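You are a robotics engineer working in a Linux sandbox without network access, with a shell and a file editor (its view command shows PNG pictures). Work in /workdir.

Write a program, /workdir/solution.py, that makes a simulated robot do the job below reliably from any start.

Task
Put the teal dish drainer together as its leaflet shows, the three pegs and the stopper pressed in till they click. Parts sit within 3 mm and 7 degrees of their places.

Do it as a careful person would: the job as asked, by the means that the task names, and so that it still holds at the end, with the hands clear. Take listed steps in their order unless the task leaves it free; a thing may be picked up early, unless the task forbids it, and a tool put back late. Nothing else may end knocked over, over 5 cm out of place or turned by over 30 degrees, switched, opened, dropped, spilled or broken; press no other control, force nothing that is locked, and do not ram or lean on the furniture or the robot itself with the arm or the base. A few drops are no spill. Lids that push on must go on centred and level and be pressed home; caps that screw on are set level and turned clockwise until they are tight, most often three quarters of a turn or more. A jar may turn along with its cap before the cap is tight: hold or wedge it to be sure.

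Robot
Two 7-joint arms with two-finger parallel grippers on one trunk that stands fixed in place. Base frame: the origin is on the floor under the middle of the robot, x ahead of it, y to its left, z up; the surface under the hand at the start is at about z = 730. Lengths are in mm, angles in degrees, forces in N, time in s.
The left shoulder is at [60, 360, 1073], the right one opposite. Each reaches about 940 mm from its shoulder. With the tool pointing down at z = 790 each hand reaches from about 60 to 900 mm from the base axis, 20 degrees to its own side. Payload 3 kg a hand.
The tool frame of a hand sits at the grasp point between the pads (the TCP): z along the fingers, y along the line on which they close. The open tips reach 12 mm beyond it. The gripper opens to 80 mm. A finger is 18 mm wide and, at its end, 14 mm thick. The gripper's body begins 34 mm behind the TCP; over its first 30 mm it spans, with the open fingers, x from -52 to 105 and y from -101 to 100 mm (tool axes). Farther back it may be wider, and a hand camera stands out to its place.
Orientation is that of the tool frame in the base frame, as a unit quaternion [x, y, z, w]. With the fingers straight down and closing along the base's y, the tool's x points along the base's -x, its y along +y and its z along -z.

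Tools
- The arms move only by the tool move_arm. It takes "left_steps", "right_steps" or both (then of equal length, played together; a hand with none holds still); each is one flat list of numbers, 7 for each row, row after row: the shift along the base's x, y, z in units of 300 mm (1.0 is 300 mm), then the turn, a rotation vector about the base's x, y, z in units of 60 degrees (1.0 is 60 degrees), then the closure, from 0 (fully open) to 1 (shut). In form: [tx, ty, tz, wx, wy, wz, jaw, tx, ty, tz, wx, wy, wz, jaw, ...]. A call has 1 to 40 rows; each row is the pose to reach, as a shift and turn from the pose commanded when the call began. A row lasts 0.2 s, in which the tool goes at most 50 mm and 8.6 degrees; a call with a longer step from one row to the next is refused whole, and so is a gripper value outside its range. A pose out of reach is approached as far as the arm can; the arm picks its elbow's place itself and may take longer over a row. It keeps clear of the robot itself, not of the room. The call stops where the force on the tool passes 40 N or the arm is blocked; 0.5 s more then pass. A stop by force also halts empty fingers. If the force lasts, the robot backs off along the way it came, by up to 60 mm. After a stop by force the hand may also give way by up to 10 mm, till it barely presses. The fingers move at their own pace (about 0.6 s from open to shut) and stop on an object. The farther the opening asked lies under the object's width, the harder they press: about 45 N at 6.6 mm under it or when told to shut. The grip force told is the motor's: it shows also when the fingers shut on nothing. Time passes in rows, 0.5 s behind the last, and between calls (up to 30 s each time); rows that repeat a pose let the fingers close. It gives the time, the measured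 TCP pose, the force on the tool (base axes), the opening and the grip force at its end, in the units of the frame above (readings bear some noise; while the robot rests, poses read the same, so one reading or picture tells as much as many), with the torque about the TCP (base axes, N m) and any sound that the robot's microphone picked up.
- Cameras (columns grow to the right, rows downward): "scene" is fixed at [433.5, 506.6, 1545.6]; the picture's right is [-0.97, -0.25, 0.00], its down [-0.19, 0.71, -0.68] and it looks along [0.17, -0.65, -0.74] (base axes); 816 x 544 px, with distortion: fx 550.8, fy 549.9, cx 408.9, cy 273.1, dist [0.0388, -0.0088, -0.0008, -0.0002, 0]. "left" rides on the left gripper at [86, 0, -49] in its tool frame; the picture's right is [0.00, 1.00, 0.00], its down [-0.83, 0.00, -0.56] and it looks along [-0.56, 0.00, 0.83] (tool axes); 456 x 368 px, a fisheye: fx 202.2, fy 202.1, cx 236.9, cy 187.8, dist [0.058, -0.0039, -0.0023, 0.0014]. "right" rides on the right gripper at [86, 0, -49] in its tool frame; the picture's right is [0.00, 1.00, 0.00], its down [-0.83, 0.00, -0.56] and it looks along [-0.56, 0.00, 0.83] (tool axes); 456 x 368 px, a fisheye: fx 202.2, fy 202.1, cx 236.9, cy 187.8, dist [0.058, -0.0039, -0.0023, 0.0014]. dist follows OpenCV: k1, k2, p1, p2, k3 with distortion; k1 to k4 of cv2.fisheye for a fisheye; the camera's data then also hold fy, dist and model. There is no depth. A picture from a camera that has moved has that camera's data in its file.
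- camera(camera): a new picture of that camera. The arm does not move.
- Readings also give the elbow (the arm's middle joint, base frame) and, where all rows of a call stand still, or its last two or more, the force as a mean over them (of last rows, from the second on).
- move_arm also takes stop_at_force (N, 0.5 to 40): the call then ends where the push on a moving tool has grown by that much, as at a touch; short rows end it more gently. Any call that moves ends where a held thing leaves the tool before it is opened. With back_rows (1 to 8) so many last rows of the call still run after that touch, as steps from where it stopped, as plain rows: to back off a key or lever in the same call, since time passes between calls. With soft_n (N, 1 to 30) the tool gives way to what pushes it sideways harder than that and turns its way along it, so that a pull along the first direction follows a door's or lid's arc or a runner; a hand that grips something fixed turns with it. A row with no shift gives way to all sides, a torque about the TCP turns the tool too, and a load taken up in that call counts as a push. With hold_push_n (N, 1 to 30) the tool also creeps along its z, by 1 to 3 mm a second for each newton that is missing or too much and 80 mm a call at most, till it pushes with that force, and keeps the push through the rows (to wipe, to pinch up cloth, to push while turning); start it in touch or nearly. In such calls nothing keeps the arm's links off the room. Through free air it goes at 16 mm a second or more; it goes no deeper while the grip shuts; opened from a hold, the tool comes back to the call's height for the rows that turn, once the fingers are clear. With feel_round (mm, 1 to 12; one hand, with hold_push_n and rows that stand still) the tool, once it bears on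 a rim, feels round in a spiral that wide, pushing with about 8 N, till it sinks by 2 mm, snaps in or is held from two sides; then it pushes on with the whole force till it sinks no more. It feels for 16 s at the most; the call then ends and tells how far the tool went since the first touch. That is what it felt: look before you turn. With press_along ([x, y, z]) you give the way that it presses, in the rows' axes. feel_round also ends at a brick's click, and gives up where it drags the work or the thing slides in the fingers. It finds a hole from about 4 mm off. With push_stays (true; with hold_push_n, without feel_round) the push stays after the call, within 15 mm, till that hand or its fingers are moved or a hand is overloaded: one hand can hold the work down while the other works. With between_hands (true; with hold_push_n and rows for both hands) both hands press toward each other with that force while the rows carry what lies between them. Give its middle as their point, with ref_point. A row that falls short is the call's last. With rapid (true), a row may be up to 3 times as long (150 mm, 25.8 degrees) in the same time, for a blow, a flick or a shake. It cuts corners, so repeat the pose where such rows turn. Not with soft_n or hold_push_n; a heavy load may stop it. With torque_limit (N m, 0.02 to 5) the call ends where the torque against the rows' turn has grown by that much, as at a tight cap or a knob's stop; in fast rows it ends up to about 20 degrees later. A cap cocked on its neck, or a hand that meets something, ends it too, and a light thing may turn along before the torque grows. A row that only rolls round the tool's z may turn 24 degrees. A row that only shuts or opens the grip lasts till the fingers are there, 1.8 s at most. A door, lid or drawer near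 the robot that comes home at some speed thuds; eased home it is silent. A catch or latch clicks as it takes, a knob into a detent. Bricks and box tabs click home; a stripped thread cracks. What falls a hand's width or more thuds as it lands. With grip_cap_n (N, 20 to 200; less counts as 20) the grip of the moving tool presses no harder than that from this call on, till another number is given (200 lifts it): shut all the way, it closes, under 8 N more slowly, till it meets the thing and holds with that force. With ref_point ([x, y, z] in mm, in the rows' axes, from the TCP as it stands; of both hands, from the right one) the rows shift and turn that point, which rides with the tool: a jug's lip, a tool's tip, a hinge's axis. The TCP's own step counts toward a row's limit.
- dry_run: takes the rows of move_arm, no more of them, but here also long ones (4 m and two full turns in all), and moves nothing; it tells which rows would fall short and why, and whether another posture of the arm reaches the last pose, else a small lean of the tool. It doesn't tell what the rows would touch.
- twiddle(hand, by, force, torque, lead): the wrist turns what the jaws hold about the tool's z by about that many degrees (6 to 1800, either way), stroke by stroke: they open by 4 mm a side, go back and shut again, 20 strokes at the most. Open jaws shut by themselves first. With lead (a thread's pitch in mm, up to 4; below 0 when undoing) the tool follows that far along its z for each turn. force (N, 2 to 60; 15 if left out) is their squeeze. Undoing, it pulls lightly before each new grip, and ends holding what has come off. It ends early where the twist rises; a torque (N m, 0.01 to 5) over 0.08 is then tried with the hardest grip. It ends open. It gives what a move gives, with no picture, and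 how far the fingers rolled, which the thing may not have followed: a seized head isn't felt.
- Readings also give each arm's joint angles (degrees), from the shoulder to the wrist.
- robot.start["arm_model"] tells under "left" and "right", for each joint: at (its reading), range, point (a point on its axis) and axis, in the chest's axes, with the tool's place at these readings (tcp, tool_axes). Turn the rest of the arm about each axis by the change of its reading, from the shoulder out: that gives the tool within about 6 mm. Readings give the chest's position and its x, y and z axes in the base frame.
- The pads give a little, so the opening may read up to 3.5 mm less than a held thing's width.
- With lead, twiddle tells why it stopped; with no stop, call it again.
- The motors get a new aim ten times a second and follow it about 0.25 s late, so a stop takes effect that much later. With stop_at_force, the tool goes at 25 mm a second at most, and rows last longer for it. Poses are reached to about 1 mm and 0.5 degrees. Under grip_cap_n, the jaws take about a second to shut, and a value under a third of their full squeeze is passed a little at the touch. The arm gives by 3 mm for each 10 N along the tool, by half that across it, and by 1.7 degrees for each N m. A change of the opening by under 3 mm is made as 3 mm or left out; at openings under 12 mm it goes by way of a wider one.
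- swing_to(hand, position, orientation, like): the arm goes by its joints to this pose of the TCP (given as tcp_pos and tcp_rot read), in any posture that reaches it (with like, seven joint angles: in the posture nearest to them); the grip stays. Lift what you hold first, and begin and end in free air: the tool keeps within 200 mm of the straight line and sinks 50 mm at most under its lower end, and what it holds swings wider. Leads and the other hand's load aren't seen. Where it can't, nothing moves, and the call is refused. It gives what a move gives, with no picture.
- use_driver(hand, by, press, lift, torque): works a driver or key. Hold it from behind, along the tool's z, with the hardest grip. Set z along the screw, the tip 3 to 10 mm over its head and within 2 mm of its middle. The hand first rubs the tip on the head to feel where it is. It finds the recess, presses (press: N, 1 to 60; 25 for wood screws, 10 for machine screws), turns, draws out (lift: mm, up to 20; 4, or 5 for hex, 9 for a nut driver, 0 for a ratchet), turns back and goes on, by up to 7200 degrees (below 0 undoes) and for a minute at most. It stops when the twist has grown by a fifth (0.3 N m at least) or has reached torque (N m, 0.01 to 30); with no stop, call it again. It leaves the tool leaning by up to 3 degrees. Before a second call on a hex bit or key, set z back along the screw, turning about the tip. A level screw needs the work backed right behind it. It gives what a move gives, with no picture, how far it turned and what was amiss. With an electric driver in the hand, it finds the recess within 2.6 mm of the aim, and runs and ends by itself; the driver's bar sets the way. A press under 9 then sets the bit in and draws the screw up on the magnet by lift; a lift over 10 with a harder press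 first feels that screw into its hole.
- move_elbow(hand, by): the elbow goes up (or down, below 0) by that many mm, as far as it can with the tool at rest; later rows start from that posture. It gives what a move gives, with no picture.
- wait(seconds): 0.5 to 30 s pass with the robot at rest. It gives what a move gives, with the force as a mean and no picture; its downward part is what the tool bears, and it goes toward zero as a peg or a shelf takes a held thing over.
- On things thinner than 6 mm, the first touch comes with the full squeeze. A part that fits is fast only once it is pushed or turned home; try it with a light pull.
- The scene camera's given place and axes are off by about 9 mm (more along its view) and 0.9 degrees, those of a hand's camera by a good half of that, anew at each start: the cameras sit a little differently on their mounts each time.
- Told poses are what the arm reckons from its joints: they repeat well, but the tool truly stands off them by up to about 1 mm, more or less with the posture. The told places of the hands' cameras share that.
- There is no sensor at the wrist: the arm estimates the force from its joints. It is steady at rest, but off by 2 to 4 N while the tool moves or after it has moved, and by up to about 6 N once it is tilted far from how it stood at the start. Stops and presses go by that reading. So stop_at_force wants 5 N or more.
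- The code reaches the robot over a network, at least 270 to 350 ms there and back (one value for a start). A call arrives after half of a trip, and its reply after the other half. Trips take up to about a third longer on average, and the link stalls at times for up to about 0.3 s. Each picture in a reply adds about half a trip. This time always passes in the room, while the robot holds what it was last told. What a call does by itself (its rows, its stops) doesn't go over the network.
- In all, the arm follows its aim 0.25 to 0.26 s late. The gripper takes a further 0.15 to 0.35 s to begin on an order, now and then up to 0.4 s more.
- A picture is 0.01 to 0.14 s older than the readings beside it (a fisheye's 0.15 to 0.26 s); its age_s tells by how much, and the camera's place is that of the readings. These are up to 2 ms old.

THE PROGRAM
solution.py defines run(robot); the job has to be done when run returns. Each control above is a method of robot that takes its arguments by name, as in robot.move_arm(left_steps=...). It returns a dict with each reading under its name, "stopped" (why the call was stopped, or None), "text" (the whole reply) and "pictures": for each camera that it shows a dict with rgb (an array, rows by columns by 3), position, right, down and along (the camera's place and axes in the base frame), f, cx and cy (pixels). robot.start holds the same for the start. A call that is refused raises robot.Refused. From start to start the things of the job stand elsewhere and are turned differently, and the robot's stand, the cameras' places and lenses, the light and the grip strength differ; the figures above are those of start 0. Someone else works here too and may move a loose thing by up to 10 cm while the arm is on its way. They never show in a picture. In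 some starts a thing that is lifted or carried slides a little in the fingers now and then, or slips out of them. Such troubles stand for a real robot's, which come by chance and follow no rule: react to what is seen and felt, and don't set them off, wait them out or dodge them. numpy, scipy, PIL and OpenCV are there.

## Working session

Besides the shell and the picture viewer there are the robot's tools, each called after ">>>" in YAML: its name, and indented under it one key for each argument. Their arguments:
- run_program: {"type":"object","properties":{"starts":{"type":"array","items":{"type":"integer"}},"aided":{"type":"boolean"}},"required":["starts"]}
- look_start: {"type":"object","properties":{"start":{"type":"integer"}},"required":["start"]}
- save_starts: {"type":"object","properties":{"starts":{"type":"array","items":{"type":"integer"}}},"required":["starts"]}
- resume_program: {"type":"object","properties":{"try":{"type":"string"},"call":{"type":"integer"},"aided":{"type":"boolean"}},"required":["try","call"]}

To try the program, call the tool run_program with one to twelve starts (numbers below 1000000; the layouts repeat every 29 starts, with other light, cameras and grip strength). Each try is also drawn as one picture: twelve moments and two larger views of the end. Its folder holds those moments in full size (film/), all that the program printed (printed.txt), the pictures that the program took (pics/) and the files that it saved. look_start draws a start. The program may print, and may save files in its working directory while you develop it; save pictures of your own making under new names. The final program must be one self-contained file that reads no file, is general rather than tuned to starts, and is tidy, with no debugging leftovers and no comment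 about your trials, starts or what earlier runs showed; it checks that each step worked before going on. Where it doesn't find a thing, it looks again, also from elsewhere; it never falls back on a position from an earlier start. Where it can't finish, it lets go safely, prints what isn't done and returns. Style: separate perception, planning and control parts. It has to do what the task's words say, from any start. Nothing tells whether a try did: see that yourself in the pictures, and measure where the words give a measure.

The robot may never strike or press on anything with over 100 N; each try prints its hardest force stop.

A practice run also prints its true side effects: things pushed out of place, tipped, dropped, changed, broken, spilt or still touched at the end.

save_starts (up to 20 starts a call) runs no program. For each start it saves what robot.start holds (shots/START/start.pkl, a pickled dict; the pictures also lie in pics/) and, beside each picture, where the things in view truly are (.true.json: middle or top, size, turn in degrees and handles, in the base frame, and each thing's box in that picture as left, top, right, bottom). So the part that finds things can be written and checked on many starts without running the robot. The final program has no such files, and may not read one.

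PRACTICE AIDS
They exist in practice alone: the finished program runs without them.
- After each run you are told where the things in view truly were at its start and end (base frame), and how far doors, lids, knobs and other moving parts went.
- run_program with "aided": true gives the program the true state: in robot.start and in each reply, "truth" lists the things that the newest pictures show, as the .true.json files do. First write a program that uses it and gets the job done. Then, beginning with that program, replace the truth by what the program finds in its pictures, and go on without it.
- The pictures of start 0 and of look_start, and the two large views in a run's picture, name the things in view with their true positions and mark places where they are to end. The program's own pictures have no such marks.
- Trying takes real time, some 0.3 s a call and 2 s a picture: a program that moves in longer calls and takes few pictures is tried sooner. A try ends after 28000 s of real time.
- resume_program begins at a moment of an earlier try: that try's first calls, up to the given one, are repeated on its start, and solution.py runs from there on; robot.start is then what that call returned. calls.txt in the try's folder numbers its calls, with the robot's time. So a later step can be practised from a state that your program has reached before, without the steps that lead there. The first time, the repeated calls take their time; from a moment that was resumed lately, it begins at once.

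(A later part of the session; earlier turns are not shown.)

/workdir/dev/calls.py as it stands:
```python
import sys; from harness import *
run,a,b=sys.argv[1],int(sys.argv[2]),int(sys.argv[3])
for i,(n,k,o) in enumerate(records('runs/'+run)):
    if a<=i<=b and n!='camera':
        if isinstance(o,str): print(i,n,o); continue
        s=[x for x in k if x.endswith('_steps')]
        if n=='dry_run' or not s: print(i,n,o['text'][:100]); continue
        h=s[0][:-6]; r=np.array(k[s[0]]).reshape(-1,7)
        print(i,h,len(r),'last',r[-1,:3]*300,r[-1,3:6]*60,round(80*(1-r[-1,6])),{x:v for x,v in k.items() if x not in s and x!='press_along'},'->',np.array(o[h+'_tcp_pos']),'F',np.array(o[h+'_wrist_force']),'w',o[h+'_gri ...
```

>>> run_program:
  starts: [320,321,322,323,324,325,326,327,328]
  aided: true

```text
start 320: the program ran to its end; ended at 1100 s after 473 calls; force stops 0; side effects: none; picture: runs/035_start320/film.png
truly, at the start (base frame, mm): drainer base middle [557.0, 32.0, 740.0], turned -87.0 degrees; bamboo rail middle [750.0, 372.0, 739.0], turned 91.0 degrees; bamboo rail middle [748.0, 27.0, 739.0], turned -56.0 degrees; plate divider middle [541.0, 277.0, 778.0], turned -58.0 degrees; plate divider middle [575.0, 298.0, 778.0], turned -58.0 degrees; plate divider middle [609.0, 319.0, 778.0], turned -58.0 degrees; plate divider middle [643.0, 340.0, 778.0], turned -58.0 degrees; plate divider middle [677.0, 361.0, 778.0], turned -58.0 degrees; cutlery cup middle [422.0, -186.0, 772.0], turned 120.0 degrees; cup partition middle [785.0, -256.0, 786.0], turned -77.0 degrees; brush pot middle [625.0, -343.0, 760.0], turned 45.0 degrees; glass peg middle [776.0, -91.0, 783.0], turned -81.0 degrees; glass peg middle [783.0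, -135.0, 783.0], turned -81.0 degrees; glass peg middle [790.0, -179.0, 783.0], turned -81.0 degrees; drain stopper middle [599.0, -183.0, 739.0], turned -151.0 degrees; divider block middle [609.0, 319.0, 741.0], turned -58.0 degrees
truly, at the end (base frame, mm): drainer base middle [558.0, 33.0, 740.0], turned -87.0 degrees; bamboo rail middle [547.0, 83.0, 746.0], turned -87.0 degrees; bamboo rail middle [627.0, 88.0, 746.0], turned -87.0 degrees; plate divider middle [591.0, 29.0, 781.0], turned -177.0 degrees; plate divider middle [588.0, 58.0, 781.0], turned -177.0 degrees; plate divider middle [588.0, 86.0, 781.0], turned 3.0 degrees; plate divider middle [586.0, 113.0, 781.0], turned 3.0 degrees; plate divider middle [585.0, 142.0, 781.0], turned 3.0 degrees; cutlery cup middle [621.0, -64.0, 779.0], turned 93.0 degrees; cup partition middle [621.0, -64.0, 791.0], turned -87.0 degrees; brush pot middle [545.0, -69.0, 767.0], turned 48.0 degrees; glass peg middle [493.0, -3.0, 785.0], turned -87.0 degrees; glass peg middle [490.0, 69.0, 785.0], turned -87.0 degrees; glass peg middle [486.0, 141.0, 785.0], turned -87.0 degrees; drain stopper middle [490.0, -83.0, 746.0], turned -147.0 degrees; valve cover middle [570.0, -455.0, 749.0], turned -90.0 degrees
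473 1100s The drainer is together.

start 321: the program ran to its end; ended at 1192 s after 498 calls; force stops 0; side effects: none; picture: runs/035_start321/film.png
truly, at the start (base frame, mm): drainer base middle [584.0, -108.0, 740.0], turned -22.0 degrees; bamboo rail middle [793.0, 28.0, 739.0], turned -89.0 degrees; bamboo rail middle [832.0, 9.0, 739.0], turned -89.0 degrees; plate divider middle [624.0, 294.0, 778.0], turned -118.0 degrees; plate divider middle [660.0, 275.0, 778.0], turned -118.0 degrees; plate divider middle [695.0, 256.0, 778.0], turned -118.0 degrees; plate divider middle [730.0, 237.0, 778.0], turned -118.0 degrees; plate divider middle [765.0, 219.0, 778.0], turned -118.0 degrees; cutlery cup middle [847.0, -333.0, 772.0], turned 137.0 degrees; cup partition middle [738.0, -366.0, 786.0], turned -98.0 degrees; brush pot middle [569.0, -327.0, 760.0], turned 170.0 degrees; glass peg middle [816.0, -134.0, 783.0], turned -89.0 degrees; glass peg middle [817.0, -179.0, 783.0], turned -89.0 degrees; glass peg middle [818.0, -224.0, 783.0], turned -89.0 degrees; drain stopper middle [583.0, -409.0, 739.0], turned 24.0 degrees; divider block middle [695.0, 256.0, 741.0], turned -118.0 degrees
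truly, at the end (base frame, mm): drainer base middle [584.0, -109.0, 740.0], turned -22.0 degrees; bamboo rail middle [563.0, -22.0, 746.0], turned -22.0 degrees; bamboo rail middle [533.0, -96.0, 746.0], turned -22.0 degrees; plate divider middle [495.0, -39.0, 781.0], turned -112.0 degrees; plate divider middle [522.0, -49.0, 781.0], turned -112.0 degrees; plate divider middle [548.0, -59.0, 781.0], turned -111.0 degrees; plate divider middle [575.0, -69.0, 781.0], turned -112.0 degrees; plate divider middle [600.0, -80.0, 781.0], turned -111.0 degrees; cutlery cup middle [700.0, -92.0, 779.0], turned 158.0 degrees; cup partition middle [701.0, -92.0, 791.0], turned -22.0 degrees; brush pot middle [671.0, -162.0, 767.0], turned 163.0 degrees; glass peg middle [590.0, -182.0, 785.0], turned -82.0 degrees; glass peg middle [523.0, -155.0, 785.0], turned -82.0 degrees; glass peg middle [456.0, -129.0, 785.0], turned -81.0 degrees; drain stopper middle [661.0, -219.0, 746.0], turned 1.0 degrees; valve cover middle [570.0, -505.0, 749.0], turned -90.0 degrees
72 192s Looking again, as the rail is not where it was.
498 1192s The drainer is together.

start 322: the program ran to its end; ended at 1412 s after 596 calls; force stops 0; side effects: none; picture: runs/035_start322/film.png
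truly, at the start (base frame, mm): drainer base middle [501.0, -27.0, 740.0], turned -180.0 degrees; bamboo rail middle [797.0, 47.0, 739.0], turned -72.0 degrees; bamboo rail middle [911.0, 241.0, 739.0], turned 79.0 degrees; plate divider middle [620.0, 279.0, 778.0], turned -106.0 degrees; plate divider middle [659.0, 268.0, 778.0], turned -106.0 degrees; plate divider middle [697.0, 257.0, 778.0], turned -106.0 degrees; plate divider middle [736.0, 246.0, 778.0], turned -106.0 degrees; plate divider middle [774.0, 235.0, 778.0], turned -106.0 degrees; cutlery cup middle [657.0, -243.0, 772.0], turned -77.0 degrees; cup partition middle [839.0, -312.0, 786.0], turned -93.0 degrees; brush pot middle [841.0, -402.0, 760.0], turned 69.0 degrees; glass peg middle [762.0, -114.0, 783.0], turned -83.0 degrees; glass peg middle [767.0, -159.0, 783.0], turned -83.0 degrees; glass peg middle [773.0, -204.0, 783.0], turned -83.0 degrees; drain stopper middle [737.0, -288.0, 739.0], turned -138.0 degrees; divider block middle [697.0, 257.0, 741.0], turned -106.0 degrees
truly, at the end (base frame, mm): drainer base middle [501.0, -27.0, 740.0], turned -180.0 degrees; bamboo rail middle [554.0, -99.0, 746.0], turned 0.0 degrees; bamboo rail middle [554.0, -19.0, 746.0], turned 0.0 degrees; plate divider middle [609.0, -58.0, 781.0], turned -90.0 degrees; plate divider middle [582.0, -59.0, 781.0], turned -90.0 degrees; plate divider middle [526.0, -59.0, 781.0], turned -90.0 degrees; plate divider middle [554.0, -59.0, 781.0], turned -90.0 degrees; plate divider middle [497.0, -59.0, 781.0], turned -90.0 degrees; cutlery cup middle [402.0, -86.0, 779.0], turned 1.0 degrees; cup partition middle [403.0, -85.0, 791.0], turned 1.0 degrees; brush pot middle [402.0, -10.0, 767.0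], turned 54.0 degrees; glass peg middle [613.0, 40.0, 785.0], turned -90.0 degrees; glass peg middle [541.0, 39.0, 785.0], turned -90.0 degrees; glass peg middle [469.0, 39.0, 785.0], turned -90.0 degrees; drain stopper middle [389.0, 47.0, 746.0], turned -91.0 degrees; valve cover middle [620.0, -505.0, 749.0], turned -90.0 degrees
438 1040s Looking again, as a part slipped out of the right hand.
596 1412s The drainer is together.

start 323: the program ran to its end; ended at 1109 s after 469 calls; force stops 0; side effects: none; picture: runs/035_start323/film.png
truly, at the start (base frame, mm): drainer base middle [584.0, -72.0, 740.0], turned -170.0 degrees; bamboo rail middle [786.0, -4.0, 739.0], turned -94.0 degrees; bamboo rail middle [839.0, 40.0, 739.0], turned -82.0 degrees; plate divider middle [550.0, 172.0, 778.0], turned -83.0 degrees; plate divider middle [590.0, 177.0, 778.0], turned -83.0 degrees; plate divider middle [629.0, 182.0, 778.0], turned -83.0 degrees; plate divider middle [669.0, 187.0, 778.0], turned -83.0 degrees; plate divider middle [709.0, 192.0, 778.0], turned -83.0 degrees; cutlery cup middle [588.0, -365.0, 772.0], turned 82.0 degrees; cup partition middle [731.0, -323.0, 786.0], turned -54.0 degrees; brush pot middle [507.0, -261.0, 760.0], turned 28.0 degrees; glass peg middle [829.0, -207.0, 783.0], turned -100.0 degrees; glass peg middle [822.0, -252.0, 783.0], turned -100.0 degrees; glass peg middle [814.0, -296.0, 783.0], turned -100.0 degrees; drain stopper middle [764.0, -408.0, 739.0], turned -121.0 degrees; divider block middle [629.0, 182.0, 741.0], turned -83.0 degrees
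truly, at the end (base frame, mm): drainer base middle [584.0, -73.0, 740.0], turned -170.0 degrees; bamboo rail middle [647.0, -135.0, 746.0], turned -170.0 degrees; bamboo rail middle [633.0, -57.0, 746.0], turned -170.0 degrees; plate divider middle [695.0, -86.0, 781.0], turned -80.0 degrees; plate divider middle [668.0, -91.0, 781.0], turned -80.0 degrees; plate divider middle [640.0, -96.0, 781.0], turned -80.0 degrees; plate divider middle [613.0, -101.0, 781.0], turned -80.0 degrees; plate divider middle [585.0, -106.0, 781.0], turned -80.0 degrees; cutlery cup middle [495.0, -149.0, 779.0], turned 10.0 degrees; cup partition middle [494.0, -149.0, 791.0], turned 10.0 degrees; brush pot middle [482.0, -73.0, 767.0], turned 23.0 degrees; glass peg middle [540.0, -14.0, 785.0], turned -95.0 degrees; glass peg middle [611.0, -1.0, 785.0], turned -95.0 degrees; glass peg middle [682.0, 12.0, 785.0], turned -95.0 degrees; drain stopper middle [460.0, -20.0, 746.0], turned -125.0 degrees; valve cover middle [570.0, -555.0, 749.0], turned -90.0 degrees
469 1109s The drainer is together.

start 324: the program ran to its end; ended at 1123 s after 482 calls; force stops 0; side effects: none; picture: runs/035_start324/film.png
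truly, at the start (base frame, mm): drainer base middle [639.0, 15.0, 740.0], turned -90.0 degrees; bamboo rail middle [804.0, 92.0, 739.0], turned 73.0 degrees; bamboo rail middle [815.0, 346.0, 739.0], turned -96.0 degrees; plate divider middle [548.0, 320.0, 778.0], turned -112.0 degrees; plate divider middle [585.0, 305.0, 778.0], turned -112.0 degrees; plate divider middle [622.0, 289.0, 778.0], turned -112.0 degrees; plate divider middle [659.0, 274.0, 778.0], turned -112.0 degrees; plate divider middle [696.0, 259.0, 778.0], turned -112.0 degrees; cutlery cup middle [488.0, -258.0, 772.0], turned 129.0 degrees; cup partition middle [798.0, -283.0, 786.0], turned -58.0 degrees; brush pot middle [683.0, -270.0, 760.0], turned -81.0 degrees; glass peg middle [798.0, -60.0, 783.0], turned -94.0 degrees; glass peg middle [795.0, -105.0, 783.0], turned -94.0 degrees; glass peg middle [792.0, -150.0, 783.0], turned -94.0 degrees; drain stopper middle [452.0, 48.0, 739.0], turned -22.0 degrees; divider block middle [622.0, 289.0, 741.0], turned -112.0 degrees
truly, at the end (base frame, mm): drainer base middle [640.0, 15.0, 740.0], turned -90.0 degrees; bamboo rail middle [632.0, 67.0, 746.0], turned 90.0 degrees; bamboo rail middle [712.0, 67.0, 746.0], turned -90.0 degrees; plate divider middle [673.0, 11.0, 781.0], turned -180.0 degrees; plate divider middle [673.0, 39.0, 781.0], turned -180.0 degrees; plate divider middle [672.0, 68.0, 781.0], turned -180.0 degrees; plate divider middle [673.0, 96.0, 781.0], turned -180.0 degrees; plate divider middle [672.0, 124.0, 781.0], turned -180.0 degrees; cutlery cup middle [699.0, -84.0, 779.0], turned 90.0 degrees; cup partition middle [699.0, -85.0, 791.0], turned -90.0 degrees; brush pot middle [623.0, -85.0, 767.0],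 turned -81.0 degrees; glass peg middle [574.0, -17.0, 785.0], turned -90.0 degrees; glass peg middle [574.0, 55.0, 785.0], turned -91.0 degrees; glass peg middle [574.0, 127.0, 785.0], turned -89.0 degrees; drain stopper middle [566.0, -97.0, 746.0], turned -21.0 degrees; valve cover middle [570.0, -455.0, 749.0], turned -90.0 degrees
482 1123s The drainer is together.

start 325: the program ran to its end; ended at 1174 s after 487 calls; force stops 0; side effects: none; picture: runs/035_start325/film.png
truly, at the start (base frame, mm): drainer base middle [597.0, -158.0, 740.0], turned -98.0 degrees; bamboo rail middle [841.0, -85.0, 739.0], turned -96.0 degrees; bamboo rail middle [902.0, -119.0, 739.0], turned -89.0 degrees; plate divider middle [541.0, 148.0, 778.0], turned -61.0 degrees; plate divider middle [575.0, 168.0, 778.0], turned -61.0 degrees; plate divider middle [610.0, 187.0, 778.0], turned -61.0 degrees; plate divider middle [645.0, 207.0, 778.0], turned -61.0 degrees; plate divider middle [680.0, 227.0, 778.0], turned -61.0 degrees; cutlery cup middle [588.0, -371.0, 772.0], turned 95.0 degrees; cup partition middle [849.0, -301.0, 786.0], turned -88.0 degrees; brush pot middle [724.0, -445.0, 760.0], turned -78.0 degrees; glass peg middle [776.0, -190.0, 783.0], turned -86.0 degrees; glass peg middle [779.0, -235.0, 783.0], turned -86.0 degrees; glass peg middle [783.0, -280.0, 783.0], turned -86.0 degrees; drain stopper middle [882.0, -376.0, 739.0], turned 2.0 degrees; divider block middle [610.0, 187.0, 741.0], turned -61.0 degrees
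truly, at the end (base frame, mm): drainer base middle [597.0, -158.0, 740.0], turned -98.0 degrees; bamboo rail middle [677.0, -117.0, 746.0], turned -98.0 degrees; bamboo rail middle [597.0, -106.0, 746.0], turned -98.0 degrees; plate divider middle [629.0, -167.0, 781.0], turned -8.0 degrees; plate divider middle [632.0, -140.0, 781.0], turned -8.0 degrees; plate divider middle [637.0, -111.0, 781.0], turned -9.0 degrees; plate divider middle [641.0, -84.0, 781.0], turned -8.0 degrees; plate divider middle [646.0, -56.0, 781.0], turned -8.0 degrees; cutlery cup middle [641.0, -265.0, 779.0], turned 82.0 degrees; cup partition middle [640.0, -265.0, 791.0], turned -98.0 degrees; brush pot middle [565.0, -254.0, 767.0], turned -72.0 degrees; glass peg middle [548.0, -37.0, 785.0], turned -84.0 degrees; glass peg middle [538.0, -109.0, 785.0], turned -84.0 degrees; glass peg middle [527.0, -180.0, 785.0], turned -84.0 degrees; drain stopper middle [508.0, -258.0, 746.0], turned -97.0 degrees; valve cover middle [620.0, -555.0, 749.0], turned -90.0 degrees
487 1174s The drainer is together.

start 326: the program ran to its end; ended at 1596 s after 655 calls; force stops 0; side effects: none; picture: runs/035_start326/film.png
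truly, at the start (base frame, mm): drainer base middle [524.0, -134.0, 740.0], turned 2.0 degrees; bamboo rail middle [796.0, -32.0, 739.0], turned -94.0 degrees; bamboo rail middle [723.0, 262.0, 739.0], turned 37.0 degrees; plate divider middle [450.0, 152.0, 778.0], turned -66.0 degrees; plate divider middle [486.0, 168.0, 778.0], turned -66.0 degrees; plate divider middle [523.0, 185.0, 778.0], turned -66.0 degrees; plate divider middle [559.0, 201.0, 778.0], turned -66.0 degrees; plate divider middle [596.0, 218.0, 778.0], turned -66.0 degrees; cutlery cup middle [895.0, -342.0, 772.0], turned 9.0 degrees; cup partition middle [642.0, -301.0, 786.0], turned -115.0 degrees; brush pot middle [731.0, -26.0, 760.0], turned 53.0 degrees; glass peg middle [775.0, -170.0, 783.0], turned -100.0 degrees; glass peg middle [768.0, -214.0, 783.0], turned -100.0 degrees; glass peg middle [760.0, -259.0, 783.0], turned -100.0 degrees; drain stopper middle [754.0, -416.0, 739.0], turned 178.0 degrees; divider block middle [523.0, 185.0, 741.0], turned -66.0 degrees
truly, at the end (base frame, mm): drainer base middle [525.0, -134.0, 740.0], turned 2.0 degrees; bamboo rail middle [474.0, -143.0, 746.0], turned -178.0 degrees; bamboo rail middle [470.0, -64.0, 746.0], turned 2.0 degrees; plate divider middle [528.0, -101.0, 781.0], turned 93.0 degrees; plate divider middle [500.0, -103.0, 781.0], turned -87.0 degrees; plate divider middle [472.0, -104.0, 781.0], turned -88.0 degrees; plate divider middle [444.0, -104.0, 781.0], turned -87.0 degrees; plate divider middle [417.0, -106.0, 781.0], turned -88.0 degrees; cutlery cup middle [623.0, -72.0, 779.0], turned 3.0 degrees; cup partition middle [623.0, -72.0, 791.0], turned -177.0 degrees; brush pot middle [626.0, -148.0, 767.0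], turned 55.0 degrees; glass peg middle [559.0, -199.0, 785.0], turned -103.0 degrees; glass peg middle [487.0, -201.0, 785.0], turned -103.0 degrees; glass peg middle [415.0, -204.0, 785.0], turned -103.0 degrees; drain stopper middle [639.0, -204.0, 746.0], turned -179.0 degrees; valve cover middle [570.0, -555.0, 749.0], turned -90.0 degrees
85 218s Looking again, as the rail is not where it was.
203 524s Looking again, as a part slipped out of the left hand.
655 1596s The drainer is together.

start 327: the program ran to its end; ended at 1253 s after 534 calls; force stops 0; side effects: none; picture: runs/035_start327/film.png
truly, at the start (base frame, mm): drainer base middle [638.0, -51.0, 740.0], turned -89.0 degrees; bamboo rail middle [785.0, -19.0, 739.0], turned -89.0 degrees; bamboo rail middle [831.0, -4.0, 739.0], turned -84.0 degrees; plate divider middle [502.0, 197.0, 778.0], turned -85.0 degrees; plate divider middle [542.0, 200.0, 778.0], turned -85.0 degrees; plate divider middle [582.0, 203.0, 778.0], turned -85.0 degrees; plate divider middle [622.0, 207.0, 778.0], turned -85.0 degrees; plate divider middle [662.0, 210.0, 778.0], turned -85.0 degrees; cutlery cup middle [421.0, -149.0, 772.0], turned 33.0 degrees; cup partition middle [773.0, -376.0, 786.0], turned -52.0 degrees; brush pot middle [524.0, -298.0, 760.0], turned 172.0 degrees; glass peg middle [814.0, -171.0, 783.0], turned -99.0 degrees; glass peg middle [808.0, -215.0, 783.0], turned -99.0 degrees; glass peg middle [801.0, -260.0, 783.0], turned -99.0 degrees; drain stopper middle [551.0, -368.0, 739.0], turned 50.0 degrees; divider block middle [582.0, 203.0, 741.0], turned -85.0 degrees
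truly, at the end (base frame, mm): drainer base middle [638.0, -51.0, 740.0], turned -89.0 degrees; bamboo rail middle [710.0, 2.0, 746.0], turned -90.0 degrees; bamboo rail middle [630.0, 1.0, 746.0], turned -89.0 degrees; plate divider middle [670.0, -54.0, 781.0], turned 0.0 degrees; plate divider middle [670.0, -26.0, 781.0], turned 0.0 degrees; plate divider middle [670.0, 1.0, 781.0], turned 0.0 degrees; plate divider middle [670.0, 30.0, 781.0], turned 1.0 degrees; plate divider middle [670.0, 57.0, 781.0], turned 0.0 degrees; cutlery cup middle [698.0, -150.0, 779.0], turned 90.0 degrees; cup partition middle [698.0, -151.0, 791.0], turned -90.0 degrees; brush pot middle [622.0, -151.0, 767.0], turned 106.0 degrees; glass peg middle [573.0, -83.0, 785.0], turned -104.0 degrees; glass peg middle [572.0, -11.0, 785.0], turned -104.0 degrees; glass peg middle [571.0, 60.0, 785.0], turned -105.0 degrees; drain stopper middle [566.0, -164.0, 746.0], turned 50.0 degrees; valve cover middle [570.0, -555.0, 749.0], turned -90.0 degrees
365 873s Looking again, as the brush pot slipped out of the fingers.
534 1253s The drainer is together.

start 328: the program ran to its end; ended at 1207 s after 513 calls; force stops 0; side effects: none; picture: runs/035_start328/film.png
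truly, at the start (base frame, mm): drainer base middle [595.0, 39.0, 740.0], turned -100.0 degrees; bamboo rail middle [777.0, 63.0, 739.0], turned -103.0 degrees; bamboo rail middle [845.0, 119.0, 739.0], turned -96.0 degrees; plate divider middle [655.0, 304.0, 778.0], turned -92.0 degrees; plate divider middle [695.0, 302.0, 778.0], turned -92.0 degrees; plate divider middle [735.0, 301.0, 778.0], turned -92.0 degrees; plate divider middle [775.0, 299.0, 778.0], turned -92.0 degrees; plate divider middle [815.0, 297.0, 778.0], turned -92.0 degrees; cutlery cup middle [575.0, -201.0, 772.0], turned -100.0 degrees; cup partition middle [740.0, -276.0, 786.0], turned -79.0 degrees; brush pot middle [736.0, -185.0, 760.0], turned 158.0 degrees; glass peg middle [820.0, -75.0, 783.0], turned -78.0 degrees; glass peg middle [830.0, -119.0, 783.0], turned -78.0 degrees; glass peg middle [840.0, -163.0, 783.0], turned -78.0 degrees; drain stopper middle [485.0, -227.0, 739.0], turned -114.0 degrees; slotted block middle [740.0, -276.0, 743.0], turned -79.0 degrees
truly, at the end (base frame, mm): drainer base middle [595.0, 39.0, 740.0], turned -100.0 degrees; bamboo rail middle [675.0, 78.0, 746.0], turned -100.0 degrees; bamboo rail middle [596.0, 92.0, 746.0], turned -100.0 degrees; plate divider middle [645.0, 141.0, 781.0], turned -10.0 degrees; plate divider middle [641.0, 112.0, 781.0], turned 170.0 degrees; plate divider middle [636.0, 85.0, 781.0], turned -11.0 degrees; plate divider middle [626.0, 30.0, 781.0], turned -10.0 degrees; plate divider middle [631.0, 58.0, 781.0], turned -10.0 degrees; cutlery cup middle [634.0, -69.0, 779.0], turned -100.0 degrees; cup partition middle [634.0, -70.0, 791.0], turned -100.0 degrees; brush pot middle [560.0, -56.0, 767.0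], turned 162.0 degrees; glass peg middle [524.0, 20.0, 785.0], turned -71.0 degrees; glass peg middle [537.0, 90.0, 785.0], turned -70.0 degrees; glass peg middle [549.0, 161.0, 785.0], turned -85.0 degrees; drain stopper middle [502.0, -58.0, 746.0], turned -111.0 degrees; valve cover middle [570.0, -455.0, 749.0], turned -90.0 degrees
46 126s Looking again, as the stopper is not where it was.
513 1207s The drainer is together.
```

```bash
cd /workdir && python3 dev/summ.py 035 2>&1 | head -150
```

```text
035_start320  |43 sto r3.0 t1.1 p1.0 @79 NOTE thumb 2.0 True  [0. 0. 0.] [0. 0. 0.] |83 rai l4.5 t10.0 t-0.2 p-0.2 |116 rai l8.3 t-0.2 p-0.2 |144 div l3.2 t-0.3 p-0.4 |170 div l4.5 t-0.4 p-0.4 |196 div l4.5 t-0.1 p-0.2 |222 div l4.1 t-0.6 p-0.7 |250 div l3.8 t-0.4 p-0.4 |277 peg r2.5 t11.7 p1.7 |302 peg r2.5 t1.9 p1.7 |327 peg r2.8 t2.0 p1.8 |355 bru r2.5 t-0.7 p-0.8 |382 cut r2.6 t-0.2 p-0.3 |407 par r2.7 t0.5 p0.3 @473 PRINT The drainer is together. @473 cpu 69 mem 432 

035_start321  |43 sto r3.1 t5.0 p0.6 |69 DRA l2.1 @72 rail 0.21 [3.4 6.8 0. ] @72 PRINT Looking again, as the rail is not where it was. |117 rai l4.8 t0.3 p0.3 |142 DRA l3.2 @145 rail 0.53 [-0.3 -1. 0. ] |154 rai l3.2 t0.3 p0.2 |180 div l2.9 t-0.5 p-0.6 |206 div l4.1 t-0.0 p-0.3 |232 div l4.1 t-0.2 p-0.3 |258 div l4.1 t-0.2 p-0.6 |284 div l3.8 t0.1 p0.1 |310 peg r3.1 t2.2 p1.8 |337 peg r3.5 t2.5 p1.9 |362 peg r4.1 t2.4 p2.0 |387 bru r2.5 t0.3 p0.4 |411 cut r4.1 t0.5 p0.3 |434 par r3.1 t1.0 p0.8 @498 PRINT The drainer is together. @498 cpu 102 mem 440 

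035_start322  |43 sto r3.8 t1.6 p1.5 @78 NOTE thumb 2.1 True  [0. 0. 0.] [0. 0. 0.] |82 rai l6.3 t9.9 t9.5 t10.3 t10.2 t-0.3 p-0.4 |133 DRA l6.3 |148 rai l4.0 t-0.4 p-0.4 |175 div l2.9 t-0.4 p-0.4 |201 div l3.5 t-0.2 p-0.2 |225 div l3.5 t-0.5 p-0.5 |251 div l3.1 t-0.6 p-0.6 |277 div l3.1 t-0.2 p-0.2 |303 peg r2.5 t2.5 p2.2 |328 peg r2.5 t2.3 p2.0 |355 peg r2.5 t2.2 p2.1 |381 bru r3.9 t0.0 p-0.2 |406 cut r3.0 t0.2 p0.2 |431 par r4.2 @438 heard thud @438 STOP stopped in row 15 (right hand): the held thing left the tool; the commanded pose is n @438 PRINT Looking again, as a part slipped out of the right hand. @510 NOTE find partition [0.73] [ 675.3 -207.5  731.5] [-88.2  21.  -21. ] |513 RES r7.5 @526 NOTE meet ([0.82, 0.42, 0.28, 0.39, 0.31], 0.69) [-1.3 -0.4  1.4] [-0.2  0.7 -0.7] t1.3 p0.8 @596 PRINT The drainer is together. @596 cpu 116 mem 452 

035_start323  |43 sto r3.0 t1.5 p1.4 @79 NOTE thumb 2.1 True  [0. 0. 0.] [0. 0. 0.] |83 rai r7.3 t-0.1 p-0.1 |108 DRA l5.0 |122 rai l3.4 t-0.2 p-0.2 |148 div l3.7 t-0.6 p-0.6 |172 div l3.4 t-0.8 p-0.8 |196 div l4.1 t-0.8 p-0.8 |220 div l3.4 t-0.2 p-0.3 |244 div l3.7 t-0.1 p-0.4 |268 peg r2.5 t1.9 p1.9 |293 peg r3.0 t2.0 p1.9 |319 peg r3.8 t2.2 p2.0 |344 bru r2.5 t0.1 p-0.0 |368 cut r3.1 t7.4 t0.1 p0.0 |397 par r3.0 t75.1 t1.0 p0.7 @469 PRINT The drainer is together. @469 cpu 72 mem 438 

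035_start324  |45 sto l3.0 t1.3 p1.0 @78 NOTE thumb 1.9 True  [0. 0. 0.] [0. 0. 0.] |82 rai l3.9 t7.1 p5.1 t-0.8 p-1.0 |116 DRA l1.8 |128 rai l4.2 t-0.4 p-0.4 |155 div l3.3 t-0.4 p-0.5 |180 div l3.8 t-0.5 p-0.6 |208 div l3.8 t-0.7 p-0.5 |234 div l3.4 t-0.5 p-0.5 |261 div l3.4 t-0.3 p-0.4 |287 peg r2.7 t2.2 p2.1 |313 peg r3.5 t1.9 p1.7 |338 peg r4.4 t2.1 p2.0 |366 bru r2.5 t0.3 p0.2 |392 cut r2.7 t0.1 p0.1 |415 par r2.8 t0.6 p0.6 @482 PRINT The drainer is together. @482 cpu 75 mem 443 

035_start325  |41 sto r8.2 t4.4 p1.1 @75 NOTE thumb 2.2 True  [0. 0. 0.] [0. 0. 0.] |79 DRA r4.1 |93 rai r4.1 t-0.4 p-0.4 |118 DRA r5.2 |132 DRA r3.7 |144 rai r7.4 t-0.3 p-0.3 |171 div l3.2 t-0.2 p-0.2 |197 div l3.3 t-0.3 p-0.4 |221 div l3.7 t-0.5 p-0.6 |248 div l3.7 t-0.2 p-0.2 |273 div l4.1 t-0.8 p-0.9 |297 peg r2.5 t12.1 p1.7 |321 peg r2.5 t2.0 p1.8 |347 peg r2.5 t2.2 p2.1 |375 bru r2.5 t-0.3 p-0.4 |399 cut r2.5 t-0.3 p-0.4 |424 par r4.3 t0.4 p0.3 @487 PRINT The drainer is together. @487 cpu 88 mem 434 

035_start326  |44 sto r3.0 t4.8 p1.8 @77 NOTE thumb 2.4 True  [0. 0. 0.] [0. 0. 0.] |82 rai l4.0 @85 rail 0.04 [ 7.7 5.4 -0. ] @85 PRINT Looking again, as the rail is not where it was. |130 rai l4.0 t-0.7 p-0.7 |157 DRA l5.8 |169 rai l4.2 t-0.3 p-0.3 |196 div l3.0 @203 STOP stopped in row 6 (left hand): the held thing left the tool; the commanded pose is now @203 PRINT Looking again, as a part slipped out of the left hand. @281 NOTE find divider [0.08, 0.07, 0.09, 0.1, 0.71] [449.7 155.5 762.5] [ 97.2 -62.  -42.6] |284 RES l7.5 @298 NOTE meet ([0.74, 0.39, 0.38, 0.26, 0.32], 0.45) [ 1.2 -1.3 -0.6] [-0.9 -1.9 -1. ] t0.5 p-0.2 |327 div l3.5 t-0.4 p-0.5 |353 div l3.5 t-0.6 p-0.6 |379 div l3.5 t-0.1 p-0.3 |406 div l3.1 t-0.4 p-0.5 |432 peg r2.5 t2.2 p1.9 |459 peg r2.5 t2.1 p1.8 |484 peg r2.5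 t2.4 p2.1 |509 bru r2.5 t0.1 p-0.1 |539 cut r5.9 t0.2 p0.1 |564 par r3.0 t76.4 t76.3 t76.5 t76.4 t0.2 p0.1 @655 PRINT The drainer is together. @655 cpu 143 mem 475 

035_start327  |47 sto r3.0 t1.1 p0.9 |75 rai r7.8 t-0.3 p-0.3 |100 DRA r3.0 |114 rai l2.9 t0.2 p0.2 |141 div l3.4 t-0.3 p-0.3 |167 div l4.7 t0.0 p0.0 |193 div l3.9 t-0.3 p-0.4 |220 div l4.7 t-0.4 p-0.7 |246 div l3.5 t-0.1 p-0.2 |273 peg r2.5 t12.1 p1.9 |298 peg r2.6 t2.1 p1.9 |323 peg r3.4 t2.3 p2.1 |353 bru r2.5 @365 PRINT Looking again, as the brush pot slipped out of the fingers. @377 heard thud |410 bru r2.5 t0.0 p-0.1 |434 cut r2.8 t7.2 t0.0 p-0.2 |464 par r2.8 t76.5 t0.6 p0.6 @534 PRINT The drainer is together. @534 cpu 95 mem 440 

035_start328  |43 sto r3.7 @46 stopper 0.02 [4.3 9.1 0. ] @46 PRINT Looking again, as the stopper is not where it was. |90 sto r3.0 t1.7 p1.4 @125 NOTE thumb 2.2 True  [0. 0. 0.] [0. 0. 0.] |129 rai l4.9 t0.4 p0.4 |156 DRA l2.4 |168 rai l2.9 t0.2 p0.2 |195 div l3.4 t-0.2 p-0.3 |219 div l4.1 t-0.8 p-0.9 |244 div l3.9 t-0.2 p-0.5 |270 div l3.9 t-0.1 p-0.2 |296 div l3.5 t-0.2 p-0.3 |321 peg r4.2 t12.2 p1.5 |346 peg r4.2 t11.8 p1.8 |370 peg r4.2 t1.9 p1.7 |398 bru r2.5 t-0.6 p-0.8 |422 cut r2.5 t-0.2 p-0.3 |447 par r2.7 t0.8 p0.8 @513 PRINT The drainer is together. @513 cpu 100 mem 459 
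```

```bash
cd /workdir && export OMP_NUM_THREADS=1 && ./py dev/calls.py 035_start327 350 412 | cut -c1-220; ls runs/035_start327 | head
```

```text
350 left 3 last [-21.6  35.6   7.5] [ 0.3  2.2 12.2] 80 {} -> [ 449.9  430.1 1050. ] F [ 0.1 -0.1  0.1] w 80.1  
351 right 22 last [-100.8 -286.5  136.2] [  -0.1    0.4 -137.1] 22 {} -> [ 470.9 -369.5 1031.2] F [ 2.1  0.6 -0.5] w 22.0  
352 right 5 last [-20.9 -60.5  18.8] [ -0.1   0.1 -29. ] 22 {} -> [ 450.1 -430.8 1049.6] F [ 2.3  0.3 -0.4] w 22.0  
353 dry_run every row is in reach
354 right 14 last [  73.2  133.8 -179.6] [-0.2  0.1 74.9] 68 {} -> [ 523.8 -296.4  870.4] F [ 1.3  0.5 -0.8] w 67.8  
355 right 8 last [ -0.5  -0.6 -30.4] [0.3 0.  0.1] 68 {'stop_at_force': 7.0} -> [ 523.1 -297.4  839.5] F [ 0.8  0.4 -0.2] w 67.8  
357 right 7 last [  0.5   1.1 -27.5] [0.3 0.  0.2] 68 {'stop_at_force': 7.0} -> [ 523.7 -296.2  812.5] F [ 2.1  0.9 -0.3] w 67.8  
358 right 9 last [ -0.1  -0.1 -38.5] [-0.2 -0.3 -0.3] 68 {'stop_at_force': 7.0} -> [ 523.5 -296.3  773.3] F [ 1.9  0.9 -1. ] w 67.8  
359 right 5 last [0. 0. 0.] [0. 0. 0.] 0 {} -> [ 523.5 -296.2  773.4] F [ 2.   0.9 -0.8] w 45.1  
360 right 5 last [ 0.  0. 26.] [0. 0. 0.] 0 {} -> [ 523.7 -296.1  800.2] F [ 1.8  0.  -1.4] w 43.3  
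361 right 11 last [ 96.8 145.1  89.6] [0.1 0.1 0.4] 0 {} -> [ 620.  -150.8  888.9] F [ 2.6  0.1 -0.5] w 43.3  
362 right 19 last [  0.5  -0.2 -89.1] [ 0.1  0.1 -0. ] 0 {'stop_at_force': 7.0} -> [ 621.2 -150.6  806.9] F [ 2.3  1.3 -1.7] w 43.3  stopped in row 19 (right hand): the force on the tool change
363 right 3 last [ 0.  0. 12.] [0. 0. 0.] 0 {} -> [ 621.3 -150.6  819.1] F [ 3.   1.1 -2.1] w 43.3  
364 dry_run every row is in reach
365 left 15 last [  61.1 -389.4  -52.1] [-13.4 -22.6 -58.9] 80 {} -> [511.   39.7 997.6] F [-1.2  2.3 -1.4] w 80.1  
366 left 15 last [-61.  390.3  52.4] [13.2 22.9 59. ] 80 {} -> [ 450.   431.2 1050.1] F [ 0.2  0.2 -1.3] w 80.1  
367 right 16 last [-171.3 -279.7  231. ] [  0.    0.2 -75.3] 0 {} -> [ 449.7 -430.2 1049.6] F [ 3.   0.3 -0.9] w 43.3  
368 left 8 last [  39.7 -250.6  -80.5] [ -0.   -0.2 -25. ] 80 {} -> [489.6 179.9 969.2] F [0.4 1.9 1.2] w 80.1  
370 left 7 last [ 80.4 220.1   0.8] [-0.2  0.   0.2] 80 {} -> [570.2 400.4 970.3] F [-1.   0.2 -0.3] w 80.1  
372 left 6 last [169.8 -70.4 -10.3] [-0.1  0.1 -0.2] 80 {} -> [740.2 329.7 960.2] F [-0.9  1.3 -0.2] w 80.1  
374 left 8 last [   9.8 -259.7  -10.2] [ 0.2  0.1 -0.2] 80 {} -> [749.7  70.5 949.5] F [-0.1  2.7  1. ] w 80.1  
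376 left 13 last [-299.7  359.5  100.5] [ 0.1 -0.2 25.2] 80 {} -> [ 450.9  428.8 1050.2] F [-0.6  1.6 -1.2] w 80.1  
377 right 5 last [0. 0. 0.] [0. 0. 0.] 80 {} -> [ 449.3 -430.1 1049.6] F [2.3 1.  0.6] w 80.1 thud 
378 right 8 last [ 40.7 250.1 -79.6] [  0.2   0.2 -25. ] 80 {} -> [ 490.2 -179.5  969.8] F [ 1.5  0.4 -1.3] w 80.1  
380 right 7 last [  79.8 -220.5    0.2] [-0.1  0.2  0.1] 80 {} -> [ 571.  -400.1  970.4] F [2.1 0.5 0.1] w 80.1  
382 right 6 last [169.   70.1 -10.4] [-0.2 -0.3 -0.2] 80 {} -> [ 739.9 -330.3  959.8] F [ 1.   0.1 -0.2] w 80.1  
384 right 8 last [ 10.1 260.3  -9.8] [-0.1  0.  -0. ] 80 {} -> [749.1 -69.7 949.9] F [ 2.7  1.1 -1.1] w 80.1  
386 right 13 last [-299.1 -360.3  100.1] [ 0.1 -0.  25.1] 80 {} -> [ 450.3 -430.3 1050.8] F [ 2.6  0.8 -1.7] w 80.1  
387 left 15 last [ 150.5 -528.9 -170.6] [ 4.2 -9.2 50.1] 80 {} -> [601.3 -99.6 879.4] F [-0.4  0.4  1.7] w 80.1  
389 left 12 last [-81.6  77.8   0.6] [  4.9 -15.3 -64.8] 80 {} -> [519.2 -22.2 880.1] F [1.  1.2 1.1] w 80.1  
391 left 8 last [135.5 -35.7  -0.1] [11.8 43.6  0.2] 80 {} -> [654.3 -57.4 880.1] F [ 0.  -0.8  1.1] w 80.1  
393 left 15 last [-14.3  63.4  -0.1] [-25.6 -19.4 -73.2] 80 {} -> [640.4   6.2 880.5] F [1.6 0.2 0.7] w 80.1  
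395 left 13 last [ 35.8 -50.5  -0.5] [  8.3  -6.4 -74.9] 80 {} -> [675.8 -44.5 879.2] F [-0.7  0.7 -0.7] w 80.1  
397 left 22 last [-216.   453.9  163.4] [  0.3   0.1 157.8] 80 {} -> [ 459.9  409.2 1042.9] F [ 0.8 -0.2 -0.3] w 80.1  
398 left 2 last [-9.9 20.8  7.1] [-0.  -0.1  6.9] 80 {} -> [ 449.6  430.3 1049.6] F [ 0.3 -0.7 -1.4] w 80.1  
399 swing_to time_s: 945.4
left_tcp_pos: [450.0, 429.9, 1049.6]
left_tcp_rot: [0.0, 1.0, -0.002, 0.001]
left_wris
400 right 12 last [  69.1  408.4 -170.5] [ -3.3 -24.5 -14.5] 80 {} -> [520.  -22.1 879.3] F [ 1.6  0.1 -1.2] w 80.1  
402 right 7 last [134.7 -35.8   0.7] [11.9 43.1  0. ] 80 {} -> [654.3 -58.  880.7] F [ 2.   1.6 -0.5] w 80.1  
404 right 15 last [-44.3 -48.   -0.7] [ 12.2 -29.8  73.1] 80 {} -> [ 610.2 -105.7  880.7] F [ 3.2  1.7 -0.3] w 80.1  
406 right 13 last [56.3 25.2 -0.7] [-10.9  -1.5  74.7] 80 {} -> [666.4 -81.3 879. ] F [ 2.1  1.3 -1.4] w 80.1  
408 right 19 last [-216.4 -348.7  171. ] [   0.1    0.1 -134.7] 80 {} -> [ 449.8 -428.7 1049.9] F [ 2.4  0.  -1.6] w 80.1  
409 swing_to time_s: 966.9
left_tcp_pos: [449.9, 430.1, 1049.8]
left_tcp_rot: [0.0, 1.0, -0.002, 0.001]
left_wris
410 dry_run every row is in reach
411 right 14 last [  -2.6    0.6 -180.5] [-0.4  0.1 75. ] 68 {} -> [ 447.5 -429.8  869.9] F [ 2.4  1.  -0.5] w 68.0  
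412 right 7 last [  0.1   0.3 -29.9] [ 0.4 -0.1 -0. ] 68 {'stop_at_force': 7.0} -> [ 447.9 -429.7  840. ] F [ 1.1  1.3 -0.7] w 68.0  
calls.txt
dbg.txt
film
film.png
pics
printed.txt
rec.pkl
snap.pkl
solution.py
```

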